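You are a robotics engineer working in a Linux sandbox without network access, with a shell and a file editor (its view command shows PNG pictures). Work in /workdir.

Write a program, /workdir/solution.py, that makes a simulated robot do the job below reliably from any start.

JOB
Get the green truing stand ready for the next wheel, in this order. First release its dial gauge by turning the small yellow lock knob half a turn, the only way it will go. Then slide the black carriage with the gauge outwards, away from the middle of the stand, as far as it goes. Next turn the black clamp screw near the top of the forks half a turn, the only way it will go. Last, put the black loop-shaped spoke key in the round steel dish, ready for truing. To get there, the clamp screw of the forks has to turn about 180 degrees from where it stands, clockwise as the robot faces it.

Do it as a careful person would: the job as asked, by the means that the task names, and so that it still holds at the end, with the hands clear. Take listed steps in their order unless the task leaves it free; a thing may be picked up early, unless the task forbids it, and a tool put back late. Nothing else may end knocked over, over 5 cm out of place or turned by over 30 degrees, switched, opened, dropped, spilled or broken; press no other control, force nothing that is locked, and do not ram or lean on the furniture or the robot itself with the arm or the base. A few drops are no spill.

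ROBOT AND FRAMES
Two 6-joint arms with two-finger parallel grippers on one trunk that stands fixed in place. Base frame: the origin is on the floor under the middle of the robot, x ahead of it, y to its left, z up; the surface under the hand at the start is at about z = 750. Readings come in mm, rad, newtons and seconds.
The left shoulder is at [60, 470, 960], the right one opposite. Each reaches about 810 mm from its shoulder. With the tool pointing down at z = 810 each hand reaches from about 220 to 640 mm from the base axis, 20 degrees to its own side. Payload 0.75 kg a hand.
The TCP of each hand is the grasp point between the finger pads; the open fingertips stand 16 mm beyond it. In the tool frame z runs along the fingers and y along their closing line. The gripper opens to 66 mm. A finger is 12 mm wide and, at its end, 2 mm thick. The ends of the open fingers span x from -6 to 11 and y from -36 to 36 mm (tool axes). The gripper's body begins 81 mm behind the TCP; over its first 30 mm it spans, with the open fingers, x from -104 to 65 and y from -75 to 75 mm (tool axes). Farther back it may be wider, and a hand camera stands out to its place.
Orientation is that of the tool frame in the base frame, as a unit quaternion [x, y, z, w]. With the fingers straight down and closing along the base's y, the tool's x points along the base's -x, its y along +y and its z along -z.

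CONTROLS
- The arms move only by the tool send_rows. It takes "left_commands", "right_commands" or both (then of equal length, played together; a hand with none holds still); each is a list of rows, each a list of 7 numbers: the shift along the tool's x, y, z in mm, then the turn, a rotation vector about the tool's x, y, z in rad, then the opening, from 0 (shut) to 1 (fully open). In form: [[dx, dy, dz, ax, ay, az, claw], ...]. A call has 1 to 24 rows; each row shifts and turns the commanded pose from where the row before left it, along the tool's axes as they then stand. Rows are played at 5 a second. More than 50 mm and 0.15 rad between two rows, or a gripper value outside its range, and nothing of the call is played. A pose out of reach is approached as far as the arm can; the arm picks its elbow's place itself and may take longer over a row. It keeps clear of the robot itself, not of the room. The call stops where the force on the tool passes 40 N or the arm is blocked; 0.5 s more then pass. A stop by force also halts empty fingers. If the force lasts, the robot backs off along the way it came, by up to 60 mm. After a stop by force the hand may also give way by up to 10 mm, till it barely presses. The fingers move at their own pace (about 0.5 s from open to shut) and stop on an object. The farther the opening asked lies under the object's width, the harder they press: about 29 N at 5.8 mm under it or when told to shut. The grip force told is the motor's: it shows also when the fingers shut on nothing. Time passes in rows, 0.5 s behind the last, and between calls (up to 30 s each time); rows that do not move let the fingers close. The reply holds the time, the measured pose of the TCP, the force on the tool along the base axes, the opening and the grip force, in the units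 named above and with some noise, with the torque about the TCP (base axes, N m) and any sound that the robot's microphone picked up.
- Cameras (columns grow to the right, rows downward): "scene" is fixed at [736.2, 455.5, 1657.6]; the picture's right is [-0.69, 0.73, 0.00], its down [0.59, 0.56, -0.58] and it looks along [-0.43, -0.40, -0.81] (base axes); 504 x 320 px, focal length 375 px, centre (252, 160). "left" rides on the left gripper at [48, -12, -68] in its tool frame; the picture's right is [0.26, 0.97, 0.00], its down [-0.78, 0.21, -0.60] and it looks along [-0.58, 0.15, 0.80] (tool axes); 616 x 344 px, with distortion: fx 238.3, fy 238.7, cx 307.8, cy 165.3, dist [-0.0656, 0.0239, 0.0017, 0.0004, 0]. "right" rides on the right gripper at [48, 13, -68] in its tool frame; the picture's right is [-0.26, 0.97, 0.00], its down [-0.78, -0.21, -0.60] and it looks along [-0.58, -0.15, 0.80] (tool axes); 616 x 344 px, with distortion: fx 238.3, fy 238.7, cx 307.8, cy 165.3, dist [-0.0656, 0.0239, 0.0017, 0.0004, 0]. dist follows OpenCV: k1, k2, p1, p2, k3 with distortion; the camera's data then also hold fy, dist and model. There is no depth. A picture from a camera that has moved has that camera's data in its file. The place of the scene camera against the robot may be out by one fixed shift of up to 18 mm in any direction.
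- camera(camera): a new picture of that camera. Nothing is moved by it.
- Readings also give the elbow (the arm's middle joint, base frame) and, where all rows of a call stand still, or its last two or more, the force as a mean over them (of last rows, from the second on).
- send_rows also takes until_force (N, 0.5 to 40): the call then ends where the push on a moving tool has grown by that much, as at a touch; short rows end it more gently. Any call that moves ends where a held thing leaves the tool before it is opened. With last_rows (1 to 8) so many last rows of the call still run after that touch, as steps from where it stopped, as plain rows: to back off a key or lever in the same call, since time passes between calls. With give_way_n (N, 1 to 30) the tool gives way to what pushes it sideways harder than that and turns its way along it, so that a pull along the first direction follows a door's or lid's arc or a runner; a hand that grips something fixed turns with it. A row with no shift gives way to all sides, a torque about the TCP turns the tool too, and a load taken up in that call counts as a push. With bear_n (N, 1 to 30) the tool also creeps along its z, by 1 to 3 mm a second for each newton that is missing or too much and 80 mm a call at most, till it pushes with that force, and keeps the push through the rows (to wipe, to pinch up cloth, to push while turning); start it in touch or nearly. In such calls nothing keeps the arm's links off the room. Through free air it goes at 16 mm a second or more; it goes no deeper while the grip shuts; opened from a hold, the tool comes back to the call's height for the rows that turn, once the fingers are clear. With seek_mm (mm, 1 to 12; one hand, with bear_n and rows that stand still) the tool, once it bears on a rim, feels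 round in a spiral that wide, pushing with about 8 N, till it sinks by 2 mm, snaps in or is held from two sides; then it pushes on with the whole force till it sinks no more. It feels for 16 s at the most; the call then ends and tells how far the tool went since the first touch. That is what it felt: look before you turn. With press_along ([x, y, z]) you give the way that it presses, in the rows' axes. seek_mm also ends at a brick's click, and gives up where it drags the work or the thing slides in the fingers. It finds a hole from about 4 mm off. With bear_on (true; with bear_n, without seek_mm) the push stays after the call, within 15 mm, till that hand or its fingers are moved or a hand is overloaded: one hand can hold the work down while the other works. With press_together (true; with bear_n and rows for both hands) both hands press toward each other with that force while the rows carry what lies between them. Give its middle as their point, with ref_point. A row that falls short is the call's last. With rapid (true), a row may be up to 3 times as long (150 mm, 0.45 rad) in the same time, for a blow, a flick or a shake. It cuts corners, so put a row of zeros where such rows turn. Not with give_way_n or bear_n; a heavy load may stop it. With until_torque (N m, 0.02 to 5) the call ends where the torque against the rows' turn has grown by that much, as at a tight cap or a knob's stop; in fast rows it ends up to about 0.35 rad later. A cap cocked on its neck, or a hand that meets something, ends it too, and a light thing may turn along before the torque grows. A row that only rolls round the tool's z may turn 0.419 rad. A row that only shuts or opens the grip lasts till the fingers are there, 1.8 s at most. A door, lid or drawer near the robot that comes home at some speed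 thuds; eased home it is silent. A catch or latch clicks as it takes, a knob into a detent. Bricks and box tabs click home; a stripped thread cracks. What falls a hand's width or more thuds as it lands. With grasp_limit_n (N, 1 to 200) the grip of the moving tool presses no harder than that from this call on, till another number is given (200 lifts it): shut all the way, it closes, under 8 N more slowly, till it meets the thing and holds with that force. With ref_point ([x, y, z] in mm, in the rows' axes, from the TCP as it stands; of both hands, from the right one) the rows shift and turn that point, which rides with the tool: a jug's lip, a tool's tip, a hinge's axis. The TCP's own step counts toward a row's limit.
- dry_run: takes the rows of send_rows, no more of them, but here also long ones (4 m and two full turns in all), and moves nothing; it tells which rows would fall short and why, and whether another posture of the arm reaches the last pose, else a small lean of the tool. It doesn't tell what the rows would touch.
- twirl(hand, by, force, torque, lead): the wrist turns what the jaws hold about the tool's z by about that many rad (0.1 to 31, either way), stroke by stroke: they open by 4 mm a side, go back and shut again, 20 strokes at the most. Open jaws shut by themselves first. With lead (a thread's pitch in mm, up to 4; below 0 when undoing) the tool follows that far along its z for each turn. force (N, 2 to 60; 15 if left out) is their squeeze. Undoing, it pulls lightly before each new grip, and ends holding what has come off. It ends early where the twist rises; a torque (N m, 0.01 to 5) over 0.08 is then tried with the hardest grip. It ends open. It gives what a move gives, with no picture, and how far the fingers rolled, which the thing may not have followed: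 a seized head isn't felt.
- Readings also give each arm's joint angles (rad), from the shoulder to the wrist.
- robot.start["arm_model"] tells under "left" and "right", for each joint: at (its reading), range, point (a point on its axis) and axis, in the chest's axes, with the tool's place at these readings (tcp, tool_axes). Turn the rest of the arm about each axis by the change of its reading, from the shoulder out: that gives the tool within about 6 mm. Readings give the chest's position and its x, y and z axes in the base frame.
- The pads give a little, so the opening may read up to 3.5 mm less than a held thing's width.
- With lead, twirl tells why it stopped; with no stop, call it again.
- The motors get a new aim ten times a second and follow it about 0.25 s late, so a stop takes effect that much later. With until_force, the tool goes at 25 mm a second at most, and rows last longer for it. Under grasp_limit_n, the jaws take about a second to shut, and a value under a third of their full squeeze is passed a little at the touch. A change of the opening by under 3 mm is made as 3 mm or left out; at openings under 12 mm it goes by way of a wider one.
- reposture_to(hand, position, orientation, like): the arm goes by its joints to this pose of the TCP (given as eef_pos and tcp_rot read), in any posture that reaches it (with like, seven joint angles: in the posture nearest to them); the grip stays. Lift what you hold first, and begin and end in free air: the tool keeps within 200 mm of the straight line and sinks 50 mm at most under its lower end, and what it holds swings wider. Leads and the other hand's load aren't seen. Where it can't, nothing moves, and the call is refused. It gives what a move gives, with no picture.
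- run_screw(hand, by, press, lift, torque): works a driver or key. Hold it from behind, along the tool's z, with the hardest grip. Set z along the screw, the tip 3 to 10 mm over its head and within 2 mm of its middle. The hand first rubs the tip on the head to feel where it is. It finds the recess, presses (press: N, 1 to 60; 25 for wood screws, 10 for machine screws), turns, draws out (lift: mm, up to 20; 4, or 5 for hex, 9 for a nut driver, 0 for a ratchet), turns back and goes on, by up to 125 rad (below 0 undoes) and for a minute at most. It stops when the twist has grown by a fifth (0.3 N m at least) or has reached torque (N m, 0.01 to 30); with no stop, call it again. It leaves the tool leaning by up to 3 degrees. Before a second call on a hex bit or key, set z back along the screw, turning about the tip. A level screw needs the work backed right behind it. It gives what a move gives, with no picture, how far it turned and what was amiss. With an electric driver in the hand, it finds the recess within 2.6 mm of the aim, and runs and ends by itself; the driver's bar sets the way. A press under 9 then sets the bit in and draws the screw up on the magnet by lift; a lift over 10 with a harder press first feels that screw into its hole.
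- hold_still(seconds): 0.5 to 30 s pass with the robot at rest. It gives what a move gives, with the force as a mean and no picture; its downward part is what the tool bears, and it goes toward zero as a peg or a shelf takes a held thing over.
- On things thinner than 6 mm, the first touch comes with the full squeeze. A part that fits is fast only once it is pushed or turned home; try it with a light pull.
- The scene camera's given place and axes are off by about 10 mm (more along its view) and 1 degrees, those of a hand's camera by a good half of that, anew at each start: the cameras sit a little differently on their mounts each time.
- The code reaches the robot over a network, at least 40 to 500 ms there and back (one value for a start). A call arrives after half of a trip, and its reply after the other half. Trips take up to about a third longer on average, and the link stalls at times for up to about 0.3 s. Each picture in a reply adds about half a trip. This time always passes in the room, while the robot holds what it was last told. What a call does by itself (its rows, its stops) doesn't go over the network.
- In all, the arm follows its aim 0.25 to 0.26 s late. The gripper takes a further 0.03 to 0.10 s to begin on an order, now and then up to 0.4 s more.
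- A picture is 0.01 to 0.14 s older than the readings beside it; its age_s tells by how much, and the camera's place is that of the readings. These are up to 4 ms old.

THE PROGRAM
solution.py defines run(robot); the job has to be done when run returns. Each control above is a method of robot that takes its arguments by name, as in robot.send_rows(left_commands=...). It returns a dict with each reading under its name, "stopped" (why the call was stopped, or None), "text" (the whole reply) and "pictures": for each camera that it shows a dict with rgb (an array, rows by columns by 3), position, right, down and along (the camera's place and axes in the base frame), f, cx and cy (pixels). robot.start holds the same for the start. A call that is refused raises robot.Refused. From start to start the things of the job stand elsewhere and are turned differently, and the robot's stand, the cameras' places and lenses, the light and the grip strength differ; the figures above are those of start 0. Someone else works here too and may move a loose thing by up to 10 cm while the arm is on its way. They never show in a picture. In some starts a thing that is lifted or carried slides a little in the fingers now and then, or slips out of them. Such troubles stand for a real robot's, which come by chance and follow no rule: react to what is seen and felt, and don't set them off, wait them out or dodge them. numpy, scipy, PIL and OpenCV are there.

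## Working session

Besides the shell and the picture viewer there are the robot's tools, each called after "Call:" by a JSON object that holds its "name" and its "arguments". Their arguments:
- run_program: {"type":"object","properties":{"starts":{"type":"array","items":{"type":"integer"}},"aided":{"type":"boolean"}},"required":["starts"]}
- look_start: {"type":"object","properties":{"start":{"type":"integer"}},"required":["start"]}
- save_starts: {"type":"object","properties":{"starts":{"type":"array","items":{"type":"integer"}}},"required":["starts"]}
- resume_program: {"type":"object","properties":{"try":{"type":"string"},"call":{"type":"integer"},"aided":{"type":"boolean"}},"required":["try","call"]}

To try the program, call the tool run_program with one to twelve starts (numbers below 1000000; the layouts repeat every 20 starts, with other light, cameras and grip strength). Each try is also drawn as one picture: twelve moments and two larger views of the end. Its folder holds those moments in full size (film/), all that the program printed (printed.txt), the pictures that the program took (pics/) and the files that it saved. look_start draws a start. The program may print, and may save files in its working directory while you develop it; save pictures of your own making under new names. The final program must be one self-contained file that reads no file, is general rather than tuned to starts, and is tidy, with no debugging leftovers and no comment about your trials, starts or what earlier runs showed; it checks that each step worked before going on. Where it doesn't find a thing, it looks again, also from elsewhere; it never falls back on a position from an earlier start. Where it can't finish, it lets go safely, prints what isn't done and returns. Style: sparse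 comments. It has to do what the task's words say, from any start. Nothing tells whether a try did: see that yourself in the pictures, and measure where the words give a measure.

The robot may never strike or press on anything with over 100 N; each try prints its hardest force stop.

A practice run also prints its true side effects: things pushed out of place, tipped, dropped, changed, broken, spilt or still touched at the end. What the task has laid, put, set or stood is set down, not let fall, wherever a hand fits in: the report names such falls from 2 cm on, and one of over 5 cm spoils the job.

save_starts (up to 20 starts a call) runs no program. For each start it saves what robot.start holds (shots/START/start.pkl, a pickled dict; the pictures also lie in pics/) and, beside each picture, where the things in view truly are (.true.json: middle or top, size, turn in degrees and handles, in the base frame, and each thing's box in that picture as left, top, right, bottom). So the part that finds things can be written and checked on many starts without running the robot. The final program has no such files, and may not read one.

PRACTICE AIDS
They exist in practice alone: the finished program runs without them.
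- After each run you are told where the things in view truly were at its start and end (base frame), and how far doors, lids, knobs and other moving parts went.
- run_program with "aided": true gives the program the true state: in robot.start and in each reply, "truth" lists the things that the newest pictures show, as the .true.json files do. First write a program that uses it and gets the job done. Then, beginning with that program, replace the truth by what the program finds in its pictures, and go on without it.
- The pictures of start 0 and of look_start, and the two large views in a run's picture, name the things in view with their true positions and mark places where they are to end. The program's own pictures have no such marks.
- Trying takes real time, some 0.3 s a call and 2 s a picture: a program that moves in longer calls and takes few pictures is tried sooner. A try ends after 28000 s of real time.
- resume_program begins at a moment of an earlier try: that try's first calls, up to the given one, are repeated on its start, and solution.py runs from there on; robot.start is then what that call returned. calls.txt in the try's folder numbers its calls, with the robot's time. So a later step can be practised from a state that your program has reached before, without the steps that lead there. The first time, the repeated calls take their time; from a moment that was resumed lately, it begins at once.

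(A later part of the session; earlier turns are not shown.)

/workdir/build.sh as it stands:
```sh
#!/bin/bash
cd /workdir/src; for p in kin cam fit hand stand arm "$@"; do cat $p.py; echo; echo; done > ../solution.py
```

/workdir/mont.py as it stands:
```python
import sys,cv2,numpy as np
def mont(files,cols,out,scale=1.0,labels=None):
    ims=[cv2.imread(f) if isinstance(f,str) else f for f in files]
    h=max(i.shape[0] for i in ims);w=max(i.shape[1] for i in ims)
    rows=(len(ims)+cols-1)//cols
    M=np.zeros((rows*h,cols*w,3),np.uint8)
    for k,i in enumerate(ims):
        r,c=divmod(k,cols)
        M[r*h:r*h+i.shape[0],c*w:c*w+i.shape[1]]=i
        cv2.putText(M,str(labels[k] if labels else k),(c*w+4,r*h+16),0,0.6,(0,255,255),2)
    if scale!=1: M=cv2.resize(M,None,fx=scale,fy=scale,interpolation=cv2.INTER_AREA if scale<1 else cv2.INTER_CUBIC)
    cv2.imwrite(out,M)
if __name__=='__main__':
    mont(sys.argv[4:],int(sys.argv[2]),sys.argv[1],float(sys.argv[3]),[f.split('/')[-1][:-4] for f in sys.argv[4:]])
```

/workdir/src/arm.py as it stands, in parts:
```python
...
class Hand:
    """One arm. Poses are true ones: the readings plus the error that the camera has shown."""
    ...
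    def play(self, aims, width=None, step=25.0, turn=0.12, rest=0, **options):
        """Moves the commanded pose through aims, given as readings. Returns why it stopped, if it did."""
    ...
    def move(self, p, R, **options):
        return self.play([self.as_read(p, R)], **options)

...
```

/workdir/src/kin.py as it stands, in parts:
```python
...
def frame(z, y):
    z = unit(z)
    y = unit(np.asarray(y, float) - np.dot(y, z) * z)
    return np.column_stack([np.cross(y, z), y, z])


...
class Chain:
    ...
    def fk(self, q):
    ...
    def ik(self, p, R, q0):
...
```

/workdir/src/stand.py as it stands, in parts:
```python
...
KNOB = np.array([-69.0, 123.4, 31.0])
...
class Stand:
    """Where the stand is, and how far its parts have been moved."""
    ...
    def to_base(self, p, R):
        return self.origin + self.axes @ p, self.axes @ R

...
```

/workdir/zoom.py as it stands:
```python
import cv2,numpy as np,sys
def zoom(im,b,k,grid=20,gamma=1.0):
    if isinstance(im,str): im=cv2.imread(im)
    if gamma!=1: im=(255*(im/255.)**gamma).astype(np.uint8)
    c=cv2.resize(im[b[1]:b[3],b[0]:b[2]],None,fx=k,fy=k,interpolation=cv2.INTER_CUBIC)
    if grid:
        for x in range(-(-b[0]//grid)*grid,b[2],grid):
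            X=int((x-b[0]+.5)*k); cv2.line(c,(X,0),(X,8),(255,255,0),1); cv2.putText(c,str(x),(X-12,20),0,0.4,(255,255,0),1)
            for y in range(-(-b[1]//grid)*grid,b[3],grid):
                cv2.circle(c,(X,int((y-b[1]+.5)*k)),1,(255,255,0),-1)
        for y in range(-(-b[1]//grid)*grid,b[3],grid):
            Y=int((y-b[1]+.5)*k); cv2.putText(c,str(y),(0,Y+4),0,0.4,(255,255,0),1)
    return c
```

```bash
cd /workdir && cat src/fit.py src/hand.py src/stand.py
```

```text
class Solid:
    """A convex body between two parallel polygons; `cue` names the contrast along its outline."""

    def __init__(self, cue, bottom, top):
        self.cue = cue
        a, b = np.array(bottom, float), np.array(top, float)
        n = len(a)
        self.corners = np.vstack([a, b])
        self.centre = self.corners.mean(0)
        i = np.arange(n)
        j = (i + 1) % n
        cap = np.cross(a[1] - a[0], a[2] - a[1])
        normals = np.vstack([np.cross(a[j] - a, b - a), cap, cap])
        anchors = np.vstack([a, a[0], b[0]])
        normals *= np.sign(((anchors - self.centre) * normals).sum(1))[:, None]
        self.normals = normals / np.linalg.norm(normals, axis=1)[:, None]
        self.offsets = (self.normals * anchors).sum(1)
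        self.edges = np.vstack([np.c_[i, j, i, np.full(n, n)], np.c_[i + n, j + n, i, np.full(n, n + 1)],
                                np.c_[j, j + n, i, j]])

    def outline(self, eye):
        front = self.normals @ eye > self.offsets
        return self.edges[front[self.edges[:, 2]] != front[self.edges[:, 3]], :2]

    def hides(self, P, eye, margin=0.0):
        den = (eye - P) @ self.normals.T
        s = (self.offsets + margin - P @ self.normals.T) / np.where(np.abs(den) < 1e-9, 1e-9, den)
        enter = np.where(den < 0, s, -np.inf).max(1)
        leave = np.where(den >= 0, s, np.inf).min(1)
        return (leave > np.maximum(enter, 0.001)) & (enter < 1)


def prism(cue, polygon, half, centre, axes):
    flat = np.c_[polygon, np.zeros(len(polygon))] @ axes.T + centre
    return Solid(cue, flat - half * axes[:, 2], flat + half * axes[:, 2])


def box(cue, xs, ys, zs, turn=(0, 0, 0)):
    span = np.array([xs, ys, zs], float)
    half = np.abs(span[:, 1] - span[:, 0]) / 2
    return prism(cue, half[:2] * np.array([(-1, -1), (1, -1), (1, 1), (-1, 1)]), half[2], span.mean(1), rot(turn))


def rod(cue, centre, axis, radius, half, sides=16):
    a = (np.arange(sides) + 0.5) * 2 * np.pi / sides
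    return prism(cue, radius * np.c_[np.cos(a), np.sin(a)], half, centre, frame(axis, np.roll(axis, 1)))


class Outline:
    """Points on the visible outlines of solids, as seen from the camera pose (R, t)."""

    def __init__(self, view, solids, R, t, step=4.0, margin=3):
        rows = []
        for k, s in enumerate(solids):
            if s.cue is None:
                continue
            for a, b in s.outline(t):
                length = np.linalg.norm(s.corners[b] - s.corners[a])
                reach = np.linalg.norm((s.corners[a] + s.corners[b]) / 2 - t)
                n = int(np.clip(length * view.f[0] / reach / step, 1, 160 / step))
                trim = min(1.2 / length, 0.3)
                rows += [(k, a, b, trim + (1 - 2 * trim) * (m + 0.5) / n) for m in range(n)]
        self.index = np.array(rows).reshape(-1, 4)
        P, T = self.points(solids)
        which = self.index[:, 0].astype(int)
        uv = view.project(P, R, t)
        keep = view.inside(uv, margin) & ((P - t) @ R[:, 2] > 0.45 * np.linalg.norm(P - t, axis=1))
        for k, s in enumerate(solids):
            keep &= ~(s.hides(P, t, 2.0 if s.cue is None else -0.05) & (which != k))
        if view.covered is not None:
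            px = np.clip(uv, 0, [view.w - 1, view.h - 1]).astype(int)
            keep &= ~view.covered[px[:, 1], px[:, 0]]
        self.index, self.which, self.P, self.uv = self.index[keep], which[keep], P[keep], uv[keep]
        d = view.project(self.P + 0.01 * T[keep], R, t) - self.uv
        n = np.c_[d[:, 1], -d[:, 0]] / (np.linalg.norm(d, axis=1)[:, None] + 1e-12)
        inward = self.P + 0.02 * (np.array([s.centre for s in solids])[self.which] - self.P)
        self.n = n * np.sign(((self.uv - view.project(inward, R, t)) * n).sum(1))[:, None]
        self.cue = np.array([s.cue or 0 for s in solids])[self.which]

    def points(self, solids):
        first = np.cumsum([0] + [len(s.corners) for s in solids])[self.index[:, 0].astype(int)]
        corners = np.vstack([s.corners for s in solids])
        A, B = (corners[first + self.index[:, c].astype(int)] for c in (1, 2))
        return A + (B - A) * self.index[:, 3:], B - A


PLAIN, GREEN, YELLOW, BRIGHT, DARK = range(1, 6)


def contrast(cue, inner, outer):
    """Strength of the step from inner to outer colours; about 1 is a faint but clear edge."""
    a, b = inner.mean(-1) + 20, outer.mean(-1) + 20
    light = (a - b) / np.sqrt(50 * (a + b))
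    hue = (inner + 20) / a[..., None] - (outer + 20) / b[..., None]
    hue = hue * np.sqrt((a + b) / 200)[..., None]
    plain = np.sqrt(light ** 2 + 2 * (hue ** 2).sum(-1))
    green = 1.5 * (hue[..., 1] - hue[..., 0])
    yellow = hue[..., 0] - hue[..., 2]
    return np.select([cue == GREEN, cue == YELLOW, cue == BRIGHT, cue == DARK],
                     [green, yellow, light, np.where(light < 0.01, plain, plain / 3)], plain) / 0.04


def find_edges(view, line, reach):
    """Offset along each normal to the best edge within reach (px), and the trust in it."""
    s = np.arange(-reach - 1.5, reach + 1.6, 0.5)
    side = np.c_[-line.n[:, 1], line.n[:, 0]][:, None]
    uv = line.uv[:, None] + line.n[:, None] * s[None, :, None]
    c = sum(view.sample(uv + side * o) for o in (-1.2, 0, 1.2)) / 3
    G = contrast(line.cue[:, None], c[:, :-4], c[:, 4:])
    s = s[3:-3]
    mid = G[:, 1:-1]
    peaks = mid * ((mid >= G[:, 2:]) & (mid > G[:, :-2]))
    k = (np.sqrt(np.clip(peaks, 0, 9)) * np.exp(-(s / (reach + 0.5)) ** 2)).argmax(1)
    i = np.arange(len(k))
    a, b, c = G[i, k], G[i, k + 1], G[i, k + 2]
    return s[k] + 0.25 * np.clip((a - c) / (a - 2 * b + c - 1e-9), -1, 1), np.clip(peaks[i, k] - 0.6, 0, 1)


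def support(view, line):
    """For each outline point, how well it sits on an edge (0 to 1)."""
    if not len(line.uv):
        return np.zeros(0)
    d, w = find_edges(view, line, 2)
    return w * np.exp(-0.5 * (d / 0.9) ** 2)


class PoseFit:
    """Fits a camera pose to the outlines of solids, from a guess with errors about a pivot."""

    def __init__(self, view, solids, R, t, pivot, sigma_turn, sigma_shift):
        self.view, self.solids, self.R0, self.t0, self.pivot = view, solids, R, t, pivot
        self.sigma = np.r_[np.radians(sigma_turn) * np.ones(3), sigma_shift * np.ones(3)]

    def pose(self, x):
        x = x * self.sigma
        turn = rot(x[:3])
        return turn @ self.R0, self.pivot + turn @ (self.t0 - self.pivot) + x[3:]

    def project(self, P, x):
        return self.view.project(P, *self.pose(x))

    def jacobian(self, P, x):
        uv = self.project(P, x)
        return uv, np.stack([(self.project(P, x + 0.01 * e) - uv) / 0.01 for e in np.eye(6)], -1)

    def refine(self, x, reaches, step=4.0):
        for reach in reaches:
            line = Outline(self.view, self.solids, *self.pose(x), step)
            if len(line.uv) < 8:
                break
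            d, trust = find_edges(self.view, line, reach)
            J = np.einsum("na,nak->nk", line.n, self.jacobian(line.P, x)[1])
            dx = np.zeros(6)
            for scale in np.array([2, 1, 0.7, 0.5]) * max(reach / 2.5, 1):
                w = 0.3 * trust / (1 + ((d - J @ dx) / scale) ** 2) ** 2 / max(reach / 2.5, 1) ** 2
                dx = np.linalg.solve((J.T * w) @ J + np.eye(6), (J.T * w) @ d - x)
            x = x + dx
        return x

    def score(self, x):
        s = support(self.view, Outline(self.view, self.solids, *self.pose(x)))
        return s.sum() / (len(s) + 20)

    def candidates(self, draws, keep):
        """Slides the outline over the picture, for several poses drawn from the guess's errors."""
        view = self.view
        line = Outline(view, self.solids, self.R0, self.t0, 7.0)
        if len(line.uv) < 8:
            return []
        J = self.jacobian(line.P, np.zeros(6))[1].mean(0)
        spread = J @ J.T
        gain = J.T @ np.linalg.inv(spread)
        r = int(np.clip(1.6 * np.sqrt(spread.diagonal().max()), 3, 24))
        bins = np.round(np.arctan2(line.n[:, 1], line.n[:, 0]) * 8 / np.pi).astype(int) % 16
        kinds, layer = np.unique(line.cue * 16 + bins, return_inverse=True)
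        pad = r + 20
        maps = np.stack([np.pad(view.edge_map(k // 16, k % 16), pad, constant_values=0.3) for k in kinds])
        windows = np.lib.stride_tricks.sliding_window_view(maps, (2 * r + 1, 2 * r + 1), (1, 2))
        shifts = 2.0 * np.stack(np.meshgrid(np.arange(-r, r + 1), np.arange(-r, r + 1)), -1)
        cost = 0.008 * ((shifts @ gain.T) ** 2).sum(-1)
        rng = np.random.default_rng(0)
        found = []
        for k in range(draws):
            x = rng.normal(size=6) * (k > 0)
            x -= gain @ (J @ x)
            at = np.round(self.project(line.P, x) / 2).astype(int) + pad - r
            at = np.clip(at, 0, np.array(windows.shape[2:0:-1]) - 1)
            fit = windows[layer, at[:, 1], at[:, 0]].mean(0) - cost - 0.004 * x @ x
            best = np.unravel_index(fit.argmax(), fit.shape)
            found.append((fit[best], x + gain @ shifts[best]))
        return [x for _, x in sorted(found, key=lambda f: -f[0])[:keep]]

    def solve(self, draws=60, keep=5):
        tries = [self.refine(x, (6, 4, 3), 7.0) for x in [np.zeros(6)] + self.candidates(draws, keep)]
        x = self.refine(max(tries, key=lambda x: self.score(x) - 0.003 * x @ x), (3, 2, 2))
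        return (*self.pose(x), self.score(x))
OPEN = 66.0
TIP_Z = 15.0


def fingers(width, back=34.0):
    """The wedge-shaped ends of both fingers, in the tool frame."""
    def section(side, d):
        x0, x1 = -2.0 - 0.36 * d, 7.8 + 0.2 * d
        y0, y1 = width / 2 + 0.1 * d, width / 2 + 1.85 + 0.436 * d
        return [(x, side * y, TIP_Z - d) for x, y in ((x0, y0), (x1, y0), (x1, y1), (x0, y1))]
    return [Solid(DARK, section(side, back), section(side, 0)) for side in (-1, 1)]


def finger_mask(view, width, R, t):
    """The pixels that the fingers cover, for a camera at (R, t) in the tool frame."""
    uv = np.stack(np.meshgrid(np.arange(0, view.w, 4), np.arange(0, view.h, 4)), -1) + 1.5
    far = t + 300 * view.rays(uv.reshape(-1, 2)) @ view.R @ R.T
    hit = np.any([f.hides(far, t, 0.8) for f in fingers(width, 90)], 0).reshape(uv.shape[:2])
    return np.kron(hit, np.ones((4, 4), bool))[:view.h, :view.w]
# The stand's shape in its own frame: origin on the bench under the plate's middle, the carriage
# sliding outwards along -x, the lock knob pointing along +y.
KNOB = np.array([-69.0, 123.4, 31.0])
WING = np.array([-107.5, -35.0, 190.0])
TRAVEL = 40.0


def paddle(turn=0.0, slide=0.0):
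    x = KNOB[0] - slide
    return box(YELLOW, (x - 12.5, x + 12.5), (116.2, 130.6), (27.9, 34.1), Y * turn)


def carriage(slide=0.0):
    x = KNOB[0] - slide
    return [box(PLAIN, (x - 16.6, x + 16.6), (67.7, 104.3), (22.5, 36)), rod(PLAIN, (x, 110, 31), Y, 3.9, 6),
            rod(PLAIN, (x, 86, 62), Z, 4.9, 26), rod(PLAIN, (x, 86, 113), Y, 27.2, 10, 32)]


def wing(turn=0.0):
    return box(PLAIN, (-115.6, -99.4), (-38.1, -31.9), (174.2, 205.8), X * turn)


def framework():
    solids = [box(GREEN, (-139.2, 139.2), (-153.4, 153.4), (11, 12.4)),
              box(BRIGHT, (36.1, 127.2), (120.8, 145.1), (12.4, 12.6)),
              box(PLAIN, (-135.1, -34.5), (72.5, 99.5), (12.4, 20.1)),
              box(PLAIN, (-84.1, -65.4), (-54.1, -15.9), (19, 204.1)),
              box(PLAIN, (64.4, 82.3), (-54.1, -15.9), (19, 204.4)),
              box(PLAIN, (-115.8, -64.7), (-61.9, -8.1), (12.4, 19))]
    for xs, low in (((-65.4, -59.2), 150), ((56.8, 64), 165)):
        solids.append(box(PLAIN, xs, (-56.3, -13.7), (low, 228.7)))
        for side in (-1, 1):
            horn = ((5.2, 228.7), (21.3, 228.7), (21.3, 257.2), (17.9, 257.2), (5.2, 237.6))
            solids.append(Solid(PLAIN, *[[(x, -35 + side * y, z) for y, z in horn] for x in xs]))
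    for side in (-1, 1):
        solids.append(rod(PLAIN, (-88.7, -35 + side * 12.7, 172), X, 2.9, 4.7, 12))
        solids.append(rod(PLAIN, (-101, -35 + side * 17.9, 20), Z, 5.5, 0.8, 12))
    return solids


class Stand:
    """Where the stand is, and how far its parts have been moved."""

    def __init__(self, origin, yaw):
        self.origin, self.axes = np.array(origin, float), rot(Z * yaw)
        self.knob = self.slide = self.screw = 0.0
        self.framework = framework()

    def to_base(self, p, R):
        return self.origin + self.axes @ p, self.axes @ R

    def to_own(self, p, R):
        return self.axes.T @ (p - self.origin), self.axes.T @ R

    def solids(self, without=()):
        parts = {"knob": [paddle(self.knob, self.slide)], "carriage": carriage(self.slide), "screw": [wing(self.screw)]}
        return self.framework + [s for name, part in parts.items() if name not in without for s in part]
```

```bash
cd /workdir && cat src/arm.py src/e3.py dev.py; ls runs
```

```text
class Failed(Exception):
    pass


class Hand:
    """One arm. Poses are true ones: the readings plus the error that the camera has shown."""

    def __init__(self, robot, name):
        self.robot, self.name = robot, name
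        self.chain = Chain(robot.start, name)
        self.take(robot.start)
        self.aim = self.read
        self.claw = self.width / OPEN
        self.shift, self.twist = np.zeros(3), np.eye(3)
        self.mount = self.given_mount(View(robot.start["pictures"][name]))
        self.slack = np.array([0.003, 0.010, 0.006, 0.008, 0.008, 0.008])

    def take(self, reply):
        self.read = (np.array(reply[self.name + "_eef_pos"], float),
                     Rot.from_quat(reply[self.name + "_tcp_rot"]).as_matrix())
        self.joints = np.array(reply[self.name + "_joint angles"], float)
        self.width = float(reply[self.name + "_gripper_width"])
        self.force = np.array(reply[self.name + "_ft_force"], float)
        self.reply = reply

    @property
    def pose(self):
        return self.read[0] + self.shift, self.twist @ self.read[1]

    def as_read(self, p, R):
        return p - self.shift, self.twist.T @ R

    def play(self, aims, width=None, step=25.0, turn=0.12, rest=0, **options):
        """Moves the commanded pose through aims, given as readings. Returns why it stopped, if it did."""
        if width is not None:
            self.claw = float(np.clip(width / OPEN, 0, 1))
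        rows = []
        p, R = self.aim
        for p1, R1 in aims:
            w = rotvec(R.T @ R1)
            n = max(1, int(np.ceil(max(np.linalg.norm(p1 - p) / step, np.linalg.norm(w) / turn))))
            for k in range(n):
                rows.append([*(rot(w * k / n).T @ R.T @ (p1 - p) / n), *(w / n), self.claw])
            p, R = p1, R1
        rows += [[0, 0, 0, 0, 0, 0, self.claw]] * rest
        self.aim = p, R
        for k in range(0, len(rows), 24):
            commands = {self.name + "_commands": np.array(rows[k:k + 24], float).tolist()}
            self.take(self.robot.send_rows(**commands, **options))
            if self.reply["stopped"]:
                print(self.name, 'STOP', self.reply["stopped"], self.force)  # DEV
                self.aim = self.read
                return self.reply["stopped"]
        return None

    def move(self, p, R, **options):
        return self.play([self.as_read(p, R)], **options)

    def nudge(self, shift, **options):
        return self.play([(self.aim[0] + shift, self.aim[1])], **options)

    def grip(self, width, **options):
        return self.play([self.aim], width, rest=2, **options)

    def settle(self, p, R, tol=0.8, tries=8):
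        """Brings the tool to a pose against the joints' friction, by aiming each joint past its goal."""
        goal = self.as_read(p, R)
        lead = self.slack.copy()
        for k in range(tries):
            miss = gap(self.read, goal)
            if np.linalg.norm(miss[:3]) < tol and np.linalg.norm(miss[3:]) < 0.03:
                break
            J = self.chain.jacobian(self.joints)
            inverse = damped_inverse(J)
            need = inverse @ miss
            lag = inverse @ gap(self.read, self.aim)
            lever = np.linalg.norm(J[:3], axis=0) + 20
            going = np.abs(need) * lever > 0.3 * tol
            ahead = np.where(going, np.maximum(lag * np.sign(need), lead) * np.sign(need), 0.7 * lag)
            ahead = np.clip(ahead, -0.04, 0.04)
            before = self.read
            offset = J @ ahead
            stopped = self.play([(goal[0] + offset[:3], rot(offset[3:]) @ goal[1])], step=8.0, turn=0.06, rest=1)
            if stopped:
                return False
            moved = np.abs(inverse @ gap(before, self.read)) * lever > 1.0
            lag = np.abs(inverse @ gap(self.read, self.aim))
            self.slack = np.where(moved & going, 0.5 * self.slack + 0.4 * np.minimum(lag, 0.025), self.slack)
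            lead = self.slack.copy()
            if DEBUG: print('   settle', k, 'need', 1e3 * need, 'lag', 1e3 * (inverse @ gap(self.read, self.aim)), 'miss', gap(self.read, goal)[:3])  # DEV
        return np.linalg.norm(goal[0] - self.read[0]) < 2.5 * tol

    def given_mount(self, view):
        p, R = self.read
        return R.T @ view.R, R.T @ (view.t - p)

    def picture(self):
        reply = self.robot.camera(camera=self.name)
        self.truth = {t['name']: t for t in (reply.get('truth') or [])}  # DEV
        return View(reply["pictures"][self.name])

    def find_mount(self, view):
        """Finds the camera's true place on the hand from the outlines of the fingers."""
        R, t = self.given_mount(view)
        R, t, score = PoseFit(view, fingers(self.width), R, t, t, 0.5, 4.0).solve(40, 3)
        self.mount = R, t
        return score

    def look(self):
        view = self.picture()
        p, R = self.pose
        view.R, view.t = R @ self.mount[0], p + R @ self.mount[1]
        view.covered = finger_mask(view, self.width, *self.mount)
        return view

    def locate(self, stand, without=(), sigma=(1.0, 3.0)):
        """Takes a picture and corrects the tool's pose by the stand in it; the view is in the stand's frame."""
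        view = self.look()
        t, R = stand.to_own(view.t, view.R)
        pivot = stand.to_own(*self.pose)[0]
        view.R, view.t, view.score = PoseFit(view, stand.solids(without), R, t, pivot, *sigma).solve()
        if view.score > 0.45:
            t, R = stand.to_base(view.t, view.R)
            R = R @ self.mount[0].T
            self.shift, self.twist = t - R @ self.mount[1] - self.read[0], R @ self.read[1].T
        return view
DEBUG = True
np.set_printoptions(precision=1, suppress=True, linewidth=170)


def tilt(e):
    e = np.radians(e)
    return frame([0, -np.cos(e), -np.sin(e)], [1, 0, 0])


def run(robot):
    global DEBUG
    L = Hand(robot, 'left')
    th = {t['name']: t for t in robot.start['truth']}
    O = np.array(th['truing stand']['centre']); O[2] = 750
    S = Stand(O, 0)
    print('mount', L.find_mount(View(robot.start['pictures']['left'])), L.mount[1])
    T = tilt(60)
    L.move(*S.to_base(KNOB + [0, 120, 220], T))
    L.move(*S.to_base(KNOB - 80 * T[:, 2], T), width=32, rest=2)
    print(L.locate(S, sigma=(3, 7)).score, L.shift)

    def tip(side):
        return np.array([7.8, side * L.width / 2, TIP_Z])

    def at(side, P):
        return S.to_base(KNOB + P - T @ tip(side), T)

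    def report(side, tag):
        v = L.locate(S, ('knob',))
        p, R = S.to_own(*L.pose)
        print(tag, 'score %.2f' % v.score, 'tip', p + R @ tip(side) - KNOB, 'aim-read', L.aim[0] - L.read[0], 'F', L.force, 'shift', L.shift, 'w', L.width, 'knob', 180 - L.truth['lock knob of the gauge']['now'], 'slide', L.truth['gauge carriage']['now'])

    L.settle(*at(1, [7, 2.5, 20]))
    report(1, 'hover')
    L.settle(*at(1, [7, 2.5, 7]))
    report(1, 'hover2')
    DEBUG = False
    for k in range(9):
        L.nudge([0, 0, -3], step=1.5, rest=1)
        report(1, 'down')
        if (S.to_own(*L.pose)[0] + T @ tip(1) - KNOB)[2] < -6: break
    L.grip(0)
    report(1, 'pinch')
    L.grip(32)
    report(1, 'open')
    DEBUG = True
    L.settle(*at(-1, [-16, 2.5, 6.5]))
    report(-1, 'side')
    DEBUG = False
    for k in range(9):
        L.nudge([3, 0, 0], step=1.5, rest=1)
        report(-1, 'across')
    for k in range(6):
        L.nudge([0, 0, -3], step=1.5, rest=1)
        report(-1, 'down')
    L.move(*at(-1, [0, 20, 40]))
    report(-1, 'up')
import sys,json,pickle,glob,os
import numpy as np,cv2
np.set_printoptions(precision=2,suppress=True,linewidth=160)
from mont import mont
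from zoom import zoom
def load(*parts):
    g={}
    exec('\n'.join(open(f'/workdir/src/{p}.py').read() for p in parts),g)
    return g
def pic(path):
    path=path[:-4] if path.endswith('.png') else path
    d=json.load(open(path+'.json')); d['rgb']=cv2.imread(path+'.png')[...,::-1].copy(); return d
def overlay(g,v,sol,R,t,k=2,b=None,gamma=.7,im=None):
    ln=g['Outline'](v,sol,R,t,2.0); s=g['support'](v,ln)
    b=b or (0,0,v.w,v.h)
    if im is None: im=zoom(v.rgb[...,::-1].copy(),b,k,0,gamma)
    for p,q in zip(ln.uv,s): cv2.circle(im,tuple(int(a) for a in np.round((p+.5-b[:2])*k-.5)),1,(0,255,0) if q>.4 else (255,0,255),-1)
    return im
def adjust(g,items,model,par,free,reaches=(4,3,2,2),prior=3.0,verbose=True):
    """items: dicts with v,R,t (current), R0,t0,st,ss (priors), args. Joint Gauss-Newton on poses and parameters."""
    rot,rotvec=g['rot'],g['rotvec']; p0=dict(par)
    for reach in reaches:
        m=len(free); blocks=[]
        for it in items:
            acc=[]
            for v,args in it.get('views') or [(it['v'],it.get('args',{}))]:
                sol=model(par,**args); ln=g['Outline'](v,sol,it['R'],it['t'])
                d,tr=g['find_edges'](v,ln,reach)
                Jp=np.zeros((len(d),m))
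                for k,n in enumerate(free):
                    q=dict(par); q[n]+=.05
                    Jp[:,k]=((v.project(ln.points(model(q,**args))[0],it['R'],it['t'])-ln.uv)*ln.n).sum(1)/.05
                Jx=np.stack([((v.project(ln.P,rot(e[:3]*1e-4)@it['R'],it['t']+e[3:]*1e-4)-ln.uv)*ln.n).sum(1)/1e-4 for e in np.eye(6)],1)
                acc.append((d,tr,Jp,Jx))
            d,tr,Jp,Jx=[np.concatenate(a) for a in zip(*acc)]
            x0=np.r_[rotvec(it['R']@it['R0'].T),it['t']-it['t0']]; W=1/np.r_[[np.radians(it['st'])]*3,[it['ss']]*3]**2
            blocks.append([d,tr,Jp,Jx,x0,W,np.zeros(6)])
        dp=np.zeros(m); pv=np.array([par[n]-p0[n] for n in free])
        for sc in np.array([2,1,.7,.5])*max(reach/2.5,1):
            A=np.eye(m)/prior**2; b=-pv/prior**2; keep=[]
            for d,tr,Jp,Jx,x0,W,dx in blocks:
                w=.3*tr/(1+((d-Jp@dp-Jx@dx)/sc)**2)**2
                Hxx=np.linalg.inv((Jx.T*w)@Jx+np.diag(W)); Hpx=(Jp.T*w)@Jx; bx=(Jx.T*w)@d-W*x0
                A+=(Jp.T*w)@Jp-Hpx@Hxx@Hpx.T; b+=(Jp.T*w)@d-Hpx@Hxx@bx; keep.append((Hxx,Hpx,bx))
            dp=np.linalg.solve(A,b)
            for B,(Hxx,Hpx,bx) in zip(blocks,keep): B[6]=Hxx@(bx-Hpx.T@dp)
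        for k,n in enumerate(free): par[n]+=dp[k]
        for it,B in zip(items,blocks): it['R']=rot(B[6][:3])@it['R']; it['t']=it['t']+B[6][3:]
    sd=np.sqrt(np.diag(np.linalg.inv(A)))
    if verbose: print(' '.join(f'{n}={par[n]:.2f}({s:.2f})' for n,s in zip(free,sd)))
    return par
002_start0
003_start1
003_start12
003_start19
003_start6
004_start0
```

View /workdir/start0/pics/000_scene.png

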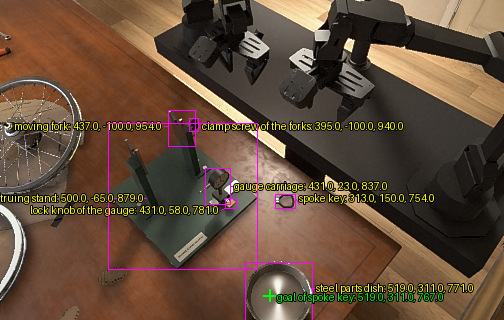

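```bash
cd /workdir && cat runs/004_start0/printed.txt | cut -c1-220 | tail -60; ls runs/004_start0 runs/004_start0/pics | head -50; cat mont.py zoom.py show_truth.py
```

```text
mount 0.6135739286062589 [ 47.7 -12.3 -59.4]
0.8329176531506421 [-1.1 -2.2 -2.6]
   settle 0 need [ 73.3 104.9 -59.2  27.9 -74.9  22.6] lag [ 1.4  8.5 -6.7  7.9 -5.5  2.1] miss [-1.   2.6  0. ]
   settle 1 need [-2.9 -5.2  9.1  0.9  1.8 -6.5] lag [ -0.7 -12.7   4.   -1.    2.7   3.6] miss [ 1.2 -0.7  2.5]
   settle 2 need [ 1.4 -4.3 -1.6 -6.3 -3.5  2.1] lag [  1.8 -18.2  -1.9   5.6  -7.3  -3.3] miss [-0.1 -1.6  3. ]
   settle 3 need [ 0.5 -5.5  2.6 12.6 -3.3 -5.5] lag [  1.2 -22.4   3.3  10.6  -4.8  -2.9] miss [-0.1 -0.5  2.4]
   settle 4 need [-0.5 -4.3  0.4  4.7  2.5 -0.7] lag [ -2.6 -25.7  -1.2   0.7   6.3   0.2] miss [1.7 0.6 2.2]
   settle 5 need [-1.4 -3.4 -3.5 -9.9  2.4  2.3] lag [ -2.6 -29.3  -4.2  -2.9   2.3  -1.7] miss [ 1.5 -0.9  2.5]
   settle 6 need [-0.  -3.6 -1.4  0.9 -4.  -1.8] lag [ -1.8 -31.5  -2.2   0.2  -5.6  -1.7] miss [ 0.1 -0.1  0.7]
hover score 0.72 tip [ 7.6  2.2 19.6] aim-read [ 5.8 -3.  17.7] F [-0.6  0.2 -7. ] shift [-0.4 -2.5 -2.4] w 32.0 knob 0.0 slide 0.0
   settle 0 need [  1.4  22.4   6.9  16.2 -24.6 -17.8] lag [ 1.7  6.3  7.9 -2.  -5.8  1.7] miss [-1.2  1.4 -0.9]
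   settle 1 need [ 0.4 -2.1  5.5 -5.1 -0.3  9.8] lag [ 0.7 -9.5  4.8  0.2 -4.3 -0.1] miss [ 1.4 -0.7  2.4]
   settle 2 need [-1.1 -2.9 -2.3  2.5 -0.3 -1.4] lag [ -2.  -12.1  -1.3  -0.1  -7.2  -1.6] miss [0.9 0.4 0.7]
   settle 3 need [-0.7 -2.4  1.8 -1.3 -4.2 -1.6] lag [ -2.  -14.3   4.9   4.7  -5.2  -9.6] miss [-1.  -0.   0.6]
   settle 4 need [-0.1 -2.3  2.9  5.   1.9 -8.7] lag [ -2.2 -15.9   6.6   7.    7.3  -9.2] miss [-0.7  0.4  0.4]
   settle 5 need [-0.7 -1.7  1.8  2.2  3.3 -2.4] lag [ -1.3 -18.    5.   -1.9   3.5  -3.1] miss [ 1.3 -0.1  1.1]
   settle 6 need [ 0.9 -2.1 -1.6 -8.8 -3.8  3.2] lag [  1.6 -18.9  -4.5  -2.1  -5.7  -2.7] miss [ 0.8 -0.6  0.9]
   settle 7 need [ 0.3 -0.8 -1.5 -0.2 -2.3 -0.6] lag [  2.1 -19.8   2.3   1.8  -9.5  -3.6] miss [-1.5  0.6 -1.3]
hover2 score 0.71 tip [7.7 2.  7.9] aim-read [ 2.7 -2.8 10.3] F [-1.8  1.3 -3.5] shift [-1.2 -2.5 -2.7] w 32.0 knob 0.0 slide 0.0
down score 0.72 tip [8.2 1.1 8.7] aim-read [ 2.2 -1.7  6.2] F [-1.9  1.4 -0.7] shift [-1.3 -2.2 -3. ] w 32.0 knob 0.0 slide 0.0
down score 0.72 tip [9.2 0.2 9.5] aim-read [ 1.5 -0.7  2.6] F [-0.7  0.3  1. ] shift [-1.1 -2.  -3. ] w 32.0 knob 0.0 slide 0.0
down score 0.71 tip [10.4 -0.8 10. ] aim-read [ 0.4  0.  -0.9] F [ 2.2 -0.7  3. ] shift [-1.1 -2.2 -3. ] w 32.0 knob 0.0 slide 0.0
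down score 0.70 tip [10.8 -1.5 10. ] aim-read [-0.1  0.5 -3.9] F [-0.9  0.6  4.2] shift [-1.2 -2.4 -3.1] w 32.0 knob 0.0 slide 0.0
down score 0.72 tip [10.8 -1.6  6.8] aim-read [-0.1  0.7 -3.8] F [-2.8  2.9  4.9] shift [-1.2 -2.2 -3.3] w 32.0 knob 0.0 slide 0.0
down score 0.70 tip [11.  -1.8  3.9] aim-read [-0.2  0.5 -3.9] F [-2.8  2.1  4.8] shift [-1.1 -2.6 -3.2] w 32.0 knob 0.0 slide 0.0
down score 0.72 tip [11.5 -2.3  2.5] aim-read [-0.8  0.9 -5.5] F [-3.9  3.6  6.2] shift [-1.2 -2.7 -3.3] w 32.0 knob 0.09999999999999432 slide -0.0
down score 0.73 tip [12.  -2.6  2.6] aim-read [-1.4  1.1 -8.4] F [-3.8  3.7  9.2] shift [-1.3 -2.7 -3.1] w 31.7 knob 0.19999999999998863 slide -0.0
down score 0.71 tip [12.4 -1.2 -5.3] aim-read [-1.4  0.3 -4. ] F [-6.7  6.4  5.6] shift [-1.1 -2.3 -3.5] w 32.3 knob 0.30000000000001137 slide 0.0
pinch score 0.67 tip [12.5 -0.9 -5.3] aim-read [-5.4  0.  -3.5] F [-0.1  0.9  3.3] shift [-0.9 -2.2 -3.1] w 23.8 knob 0.0 slide 0.0
open score 0.69 tip [13.2 -1.6 -6.9] aim-read [-2.4  0.3 -2. ] F [ 4.2 -2.   3.8] shift [-1.1 -2.6 -3.2] w 31.7 knob 0.0 slide 0.0
   settle 0 need [-10.3 -19.8 -27.4 -64.1  65.   73.9] lag [  1.6 -24.7  -4.7  -4.3  -1.1   4.3] miss [ 2.7 -3.4 10.4]
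   settle 1 need [  2.9 -18.   -2.7  -3.1  -4.1  -3.1] lag [  4.5 -38.5   1.   -2.8  -5.8  -1.3] miss [-0.5 -1.4  5.7]
   settle 2 need [  2.9 -13.8   6.2   1.1  -3.6  -4.3] lag [  6.  -40.4  10.5  -1.4  -9.5   2.6] miss [-1.9  0.8 -1.1]
   settle 3 need [ 1.6 -2.8  8.7  0.4 -3.9  3.6] lag [  4.7 -35.8  10.7   3.2  -7.8   2.9] miss [-0.7  0.7 -2.3]
   settle 4 need [-1.3  3.7  1.5  4.5  1.2  0.8] lag [-1.   5.4  3.4  0.3  3.2 -0.5] miss [ 3.1 -3.2  9.5]
   settle 5 need [  1.6 -14.7  -5.7  -2.4  -1.3  -2.8] lag [  3.  -26.1  -3.    1.3  -1.7  -1.8] miss [ 0.2 -1.8  7.3]
   settle 6 need [  1.4 -14.2   1.7   2.7   2.4  -1.6] lag [  3.9 -36.2   5.9  -4.    5.1   7.1] miss [ 0.3 -0.3  4.6]
   settle 7 need [  0.9 -10.4   2.2  -5.5   0.9   8.5] lag [  3.5 -38.1   7.   -0.5  -4.6   3.2] miss [ 1.5 -0.5  1.1]
side score 0.68 tip [-17.8   3.2   5.5] aim-read [ 2.2 -3.7 18.7] F [ 5.4 -3.2 -7.2] shift [-1.2 -2.5 -3.2] w 31.7 knob 0.0 slide 0.0
across score 0.67 tip [-15.3   1.6   8.6] aim-read [ 3.1 -1.8 15.7] F [-3.6  2.3 -5.2] shift [-1.  -2.2 -3. ] w 31.7 knob 0.0 slide 0.0
across score 0.71 tip [-12.4   1.2  11.5] aim-read [ 3.2 -2.  12.6] F [-5.1  3.6 -5.4] shift [-1.1 -2.7 -3.1] w 31.7 knob 0.0 slide 0.0
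across score 0.70 tip [-8.5  0.8 15.6] aim-read [ 2.4 -1.1  8.8] F [-7.4  5.1 -2.9] shift [-1.  -2.2 -2.8] w 31.7 knob 0.0 slide 0.0
across score 0.72 tip [-5.4  0.5 18.6] aim-read [ 2.5 -0.9  5.6] F [-8.7  6.2 -0.9] shift [-0.9 -2.2 -2.9] w 31.7 knob 0.0 slide 0.0
across score 0.72 tip [-1.  -0.2 22.9] aim-read [ 0.9 -0.1  1.1] F [-11.8   8.1   1.1] shift [-1.2 -2.1 -2.9] w 31.7 knob 0.0 slide 0.0
across score 0.74 tip [ 2.5 -0.2 25.8] aim-read [ 0.7  0.  -1.6] F [-13.4   9.1   2.1] shift [-1.  -1.9 -2.7] w 31.7 knob 0.0 slide 0.0
across score 0.73 tip [ 5.6 -1.5 26. ] aim-read [ 0.4  1.  -1.8] F [-13.9   9.5   1.8] shift [-1.1 -2.2 -2.7] w 31.7 knob 0.0 slide 0.0
across score 0.72 tip [ 7.8 -1.9 26.3] aim-read [ 1.2  1.3 -1.9] F [-13.8   9.4   3.4] shift [-1.2 -2.3 -2.5] w 31.7 knob 0.0 slide 0.0
across score 0.70 tip [11.3 -1.2 26.6] aim-read [ 0.8  0.7 -2.4] F [-13.9   9.9   3. ] shift [-1.1 -2.2 -2.7] w 31.7 knob 0.0 slide 0.0
down score 0.69 tip [11.5 -1.1 23.4] aim-read [ 0.7  0.4 -2.1] F [-11.9   8.9   3.6] shift [-0.9 -2.5 -2.7] w 31.7 knob 0.0 slide 0.0
down score 0.69 tip [12.1 -1.5 21.5] aim-read [ 0.   0.9 -3.5] F [-3.2  1.9  4. ] shift [-1.  -2.3 -2.9] w 31.7 knob 0.0 slide 0.0
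down score 0.68 tip [12.3 -1.3 18.5] aim-read [-0.3  0.8 -3.6] F [-3.4  1.9  3.9] shift [-1.2 -2.2 -3.1] w 31.7 knob 0.0 slide 0.0
down score 0.67 tip [12.7 -1.7 15.2] aim-read [-0.4  0.9 -3.8] F [-3.1  2.9  3.9] shift [-0.9 -2.4 -3.5] w 31.7 knob 0.0 slide 0.0
down score 0.66 tip [13.6 -2.  14. ] aim-read [-1.3  1.3 -5. ] F [ 2.5 -1.6  5. ] shift [-0.9 -2.3 -2.9] w 31.7 knob 0.0 slide 0.0
down score 0.67 tip [13.3 -1.4  9.9] aim-read [-1.1  0.6 -3.9] F [-1.   0.2  5. ] shift [-0.9 -2.4 -3. ] w 31.7 knob 0.0 slide 0.0
up score 0.74 tip [-1.6 20.6 24.4] aim-read [ 0.7  0.6 16.2] F [ 13.6 -10.   -6.6] shift [-1.5 -1.6 -2.7] w 31.7 knob 0.0 slide 0.0
runs/004_start0:
calls.txt
film
film.png
pics
printed.txt
solution.py

runs/004_start0/pics:
000_left.json
000_left.png
000_right.json
000_right.png
000_scene.json
000_scene.png
004_left.json
004_left.png
013_left.json
013_left.png
025_left.json
025_left.png
027_left.json
027_left.png
030_left.json
030_left.png
032_left.json
032_left.png
034_left.json
034_left.png
037_left.json
037_left.png
039_left.json
039_left.png
042_left.json
042_left.png
044_left.json
044_left.png
046_left.json
046_left.png
049_left.json
049_left.png
051_left.json
051_left.png
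063_left.json
063_left.png
065_left.json
065_left.png
068_left.json
068_left.png
070_left.json
import sys,cv2,numpy as np
def mont(files,cols,out,scale=1.0,labels=None):
    ims=[cv2.imread(f) if isinstance(f,str) else f for f in files]
    h=max(i.shape[0] for i in ims);w=max(i.shape[1] for i in ims)
    rows=(len(ims)+cols-1)//cols
    M=np.zeros((rows*h,cols*w,3),np.uint8)
    for k,i in enumerate(ims):
        r,c=divmod(k,cols)
        M[r*h:r*h+i.shape[0],c*w:c*w+i.shape[1]]=i
        cv2.putText(M,str(labels[k] if labels else k),(c*w+4,r*h+16),0,0.6,(0,255,255),2)
    if scale!=1: M=cv2.resize(M,None,fx=scale,fy=scale,interpolation=cv2.INTER_AREA if scale<1 else cv2.INTER_CUBIC)
    cv2.imwrite(out,M)
if __name__=='__main__':
    mont(sys.argv[4:],int(sys.argv[2]),sys.argv[1],float(sys.argv[3]),[f.split('/')[-1][:-4] for f in sys.argv[4:]])
import cv2,numpy as np,sys
def zoom(im,b,k,grid=20,gamma=1.0):
    if isinstance(im,str): im=cv2.imread(im)
    if gamma!=1: im=(255*(im/255.)**gamma).astype(np.uint8)
    c=cv2.resize(im[b[1]:b[3],b[0]:b[2]],None,fx=k,fy=k,interpolation=cv2.INTER_CUBIC)
    if grid:
        for x in range(-(-b[0]//grid)*grid,b[2],grid):
            X=int((x-b[0]+.5)*k); cv2.line(c,(X,0),(X,8),(255,255,0),1); cv2.putText(c,str(x),(X-12,20),0,0.4,(255,255,0),1)
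            for y in range(-(-b[1]//grid)*grid,b[3],grid):
                cv2.circle(c,(X,int((y-b[1]+.5)*k)),1,(255,255,0),-1)
        for y in range(-(-b[1]//grid)*grid,b[3],grid):
            Y=int((y-b[1]+.5)*k); cv2.putText(c,str(y),(0,Y+4),0,0.4,(255,255,0),1)
    return c
import json,pickle,sys,glob
import numpy as np
for s in map(int,sys.argv[1:]):
    th={}
    for c in ['scene','right','left']:
        for t in json.load(open(f'shots/{s}/pics/000_{c}.true.json'))['things']:
            th.setdefault(t['name'],t).setdefault('seen',[]).append(c[0] if 'box' in t else '-')
    d=pickle.load(open(f'shots/{s}/start.pkl','rb'))
    print('==',s,'L',d['left_eef_pos'],'R',d['right_eef_pos'],'chest',d['chest position'],d['chest axes'][0],'scene',d['pictures']['scene']['position'],d['pictures']['scene']['f'],d['pictures']['left']['f'],d['pictures']['left']['rgb'].shape, d['pictures']['scene']['rgb'].shape)
    for n,t in th.items():
        if n in('moving fork','gauge plunger'):continue
        print('  ',n[:12],{k:v for k,v in t.items() if k not in('name','box','moves','tilt')})
```

```bash
cd /workdir && python mont.py v/m.png 2 1.0 runs/004_start0/pics/{004,013,039,046}_left.png && cat runs/004_start0/calls.txt | head -30; python show_truth.py 0 16 19
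```

```text
1 3.6 s send_rows
2 6.2 s send_rows
3 6.6 s camera
4 9.7 s send_rows
5 11.2 s send_rows
6 12.5 s send_rows
7 13.8 s send_rows
8 15.0 s send_rows
9 16.3 s send_rows
10 17.5 s send_rows
11 17.8 s camera
12 20.5 s send_rows
13 21.8 s send_rows
14 23.0 s send_rows
15 24.5 s send_rows
16 25.8 s send_rows
17 27.0 s send_rows
18 28.4 s send_rows
19 29.7 s send_rows
20 30.0 s camera
21 32.0 s send_rows
22 32.4 s camera
23 34.4 s send_rows
24 34.7 s camera
25 36.7 s send_rows
26 37.1 s camera
27 39.1 s send_rows
28 39.5 s camera
29 41.6 s send_rows
30 42.0 s camera
== 0 L [291.7, 201.4, 1130.6] R [288.3, -35.8, 1077.3] chest [-0.0, 0.2, 959.9] [1.0, -0.0002, 0.0] scene [ 736.2  455.5 1657.6] 374.7 238.3 (344, 616, 3) (320, 504, 3)
   lock knob of {'centre': [431.0, 58.0, 781.0], 'axis': [0.0, -1.0, 0.0], 'pivot': [431.0, 40.0, 781.0], 'now': 180.0, 'shut_open': [0.0, 180.0], 'seen': ['s', 'r', 'l']}
   gauge carria {'centre': [431.0, 23.0, 837.0], 'axis': [-1.0, 0.0, 0.0], 'now': 0.0, 'shut_open': [0.0, 40.0], 'seen': ['s', 'r', 'l']}
   clamp screw  {'centre': [395.0, -100.0, 940.0], 'axis': [1.0, 0.0, 0.0], 'pivot': [415.0, -100.0, 940.0], 'now': 0.0, 'shut_open': [0.0, 1080.0], 'seen': ['s', 'r', 'l']}
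   spoke key {'centre': [313.0, 150.0, 754.0], 'size': [55.0, 47.0, 12.0], 'yaw': -46.0, 'foot_top_z': [747.0, 761.0], 'seen': ['s', 'r', 'l']}
   steel parts  {'centre': [519.0, 311.0, 771.0], 'size': [150.0, 146.0, 42.0], 'yaw': -156.0, 'foot_top_z': [750.0, 792.0], 'seen': ['s', '-', 'l']}
   truing stand {'centre': [500.0, -65.0, 879.0], 'size': [280.0, 310.0, 259.0], 'yaw': 180.0, 'foot_top_z': [750.0, 1009.0], 'seen': ['s', 'r', 'l']}
== 16 L [327.9, 260.8, 1110.2] R [287.4, -39.3, 1078.2] chest [0.1, 0.1, 959.9] [1.0, 0.0, 0.0] scene [ 684.5  485.9 1529.9] 357.4 238.3 (344, 616, 3) (320, 504, 3)
   lock knob of {'centre': [381.0, 58.0, 781.0], 'axis': [0.0, -1.0, 0.0], 'pivot': [381.0, 40.0, 781.0], 'now': 180.0, 'shut_open': [0.0, 180.0], 'seen': ['s', 'r', 'l']}
   gauge carria {'centre': [381.0, 23.0, 837.0], 'axis': [-1.0, 0.0, 0.0], 'now': 0.0, 'shut_open': [0.0, 40.0], 'seen': ['s', 'r', 'l']}
   clamp screw  {'centre': [345.0, -100.0, 940.0], 'axis': [1.0, 0.0, 0.0], 'pivot': [365.0, -100.0, 940.0], 'now': 0.0, 'shut_open': [0.0, 1080.0], 'seen': ['s', 'r', '-']}
   spoke key {'centre': [290.0, 268.0, 754.0], 'size': [55.0, 47.0, 12.0], 'yaw': -89.0, 'foot_top_z': [747.0, 761.0], 'seen': ['s', '-', 'l']}
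   steel parts  {'centre': [452.0, 186.0, 771.0], 'size': [150.0, 146.0, 42.0], 'yaw': 88.0, 'foot_top_z': [750.0, 792.0], 'seen': ['s', 'r', 'l']}
   gauge needle {'centre': [381.0, 32.0, 867.0], 'axis': [0.0, -1.0, 0.0], 'pivot': [381.0, 21.0, 863.0], 'now': -0.0, 'shut_open': [-5.0, 600.0], 'seen': ['-', '-', 'l']}
   truing stand {'centre': [450.0, -65.0, 879.0], 'size': [280.0, 310.0, 259.0], 'yaw': -180.0, 'foot_top_z': [750.0, 1009.0], 'seen': ['s', 'r', 'l']}
== 19 L [263.1, 123.5, 1078.9] R [267.9, -110.9, 1113.8] chest [0.3, -0.1, 960.0] [1.0, -0.0002, 0.0] scene [ 844.9 -383.3 1469.4] 439.6 238.3 (344, 616, 3) (320, 504, 3)
   lock knob of {'centre': [481.0, 8.0, 781.0], 'axis': [0.0, -1.0, 0.0], 'pivot': [481.0, -10.0, 781.0], 'now': 180.0, 'shut_open': [0.0, 180.0], 'seen': ['s', 'r', 'l']}
   gauge carria {'centre': [481.0, -27.0, 837.0], 'axis': [-1.0, 0.0, 0.0], 'now': 0.0, 'shut_open': [0.0, 40.0], 'seen': ['s', 'r', '-']}
   clamp screw  {'centre': [445.0, -150.0, 940.0], 'axis': [1.0, 0.0, 0.0], 'pivot': [465.0, -150.0, 940.0], 'now': 0.0, 'shut_open': [0.0, 1080.0], 'seen': ['s', 'r', '-']}
   spoke key {'centre': [424.0, 148.0, 754.0], 'size': [55.0, 47.0, 12.0], 'yaw': -96.0, 'foot_top_z': [747.0, 761.0], 'seen': ['s', 'r', 'l']}
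   steel parts  {'centre': [562.0, 141.0, 771.0], 'size': [150.0, 146.0, 42.0], 'yaw': 7.0, 'foot_top_z': [750.0, 792.0], 'seen': ['s', '-', 'l']}
   truing stand {'centre': [550.0, -115.0, 879.0], 'size': [280.0, 310.0, 259.0], 'yaw': 180.0, 'foot_top_z': [750.0, 1009.0], 'seen': ['s', 'r', 'l']}
```

View /workdir/v/m.png

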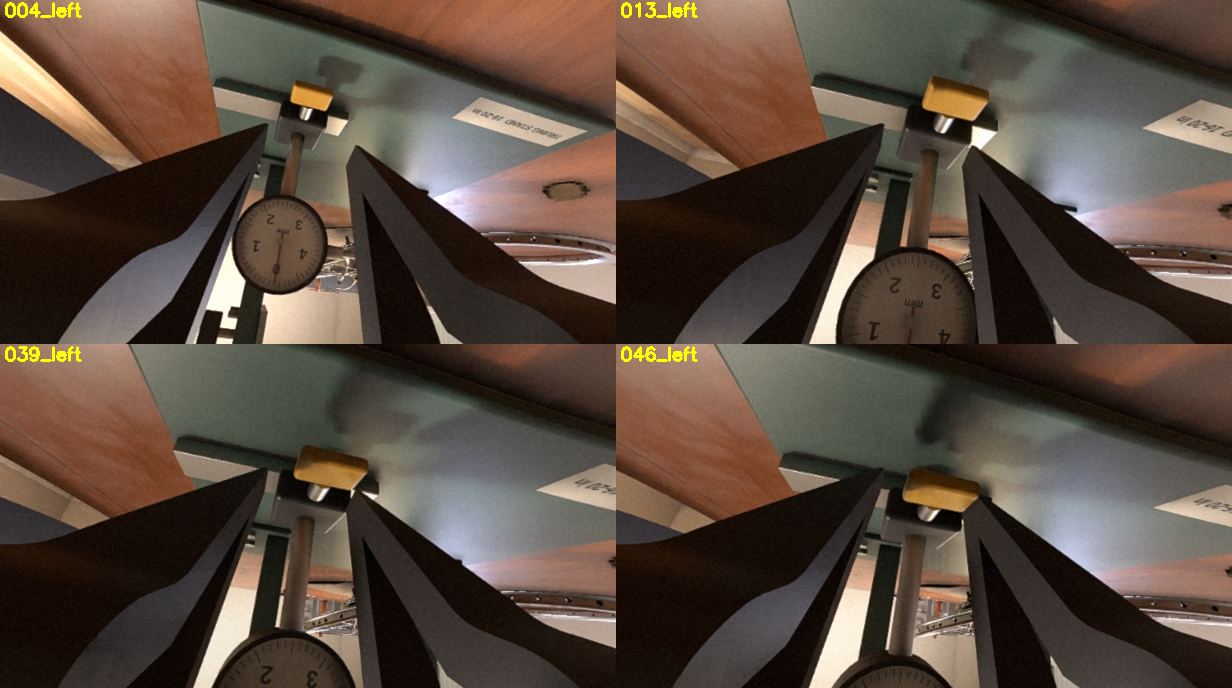

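```bash
cd /workdir && cat > src/e4.py <<'EOF'
import pickle
DEBUG = False
np.set_printoptions(precision=1, suppress=True, linewidth=170)


def tilt(e):
    e = np.radians(e)
    return frame([0, -np.cos(e), -np.sin(e)], [1, 0, 0])


def run(robot):
    L = Hand(robot, 'left')
    th = {t['name']: t for t in robot.start['truth']}
    O = np.array(th['truing stand']['centre']); O[2] = 750
    S = Stand(O, 0)
    T = tilt(60)
    L.move(*S.to_base(KNOB + [0, 120, 220], T))
    L.move(*S.to_base(KNOB - 100 * T[:, 2], T), width=32, rest=2)
    a0 = L.aim
    q0 = L.chain.ik(*a0, L.joints)[0]
    f0 = L.chain.fk(q0)
    LOG = []
    def go(q, tag):
        f = L.chain.fk(q)
        L.play([(a0[0] + f[0] - f0[0], f[1] @ f0[1].T @ a0[1])], step=8., turn=.06, rest=1)
        LOG.append(dict(tag=tag, q=q, aim=L.aim, read=L.read, joints=L.joints, F=L.force, M=np.array(L.reply['left_moment']), t=L.reply['time_s']))
    for j in L.chain.live:
        amp = 8 if j == 1 else 5
        seq = list(range(1, amp + 1)) + list(range(amp - 1, -amp - 1, -1)) + list(range(-amp + 1, amp + 1)) + [0]
        for k in seq:
            q = q0.copy(); q[j] += 0.005 * k
            go(q, j)
    for k in range(5):
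        q = q0.copy(); q[1] -= .03
        go(q, 'hold')
    pickle.dump((robot.start, LOG), open('log.pkl', 'wb'))
    print(L.reply['text'])
EOF
./build.sh e4
```

```text
(no output)
```

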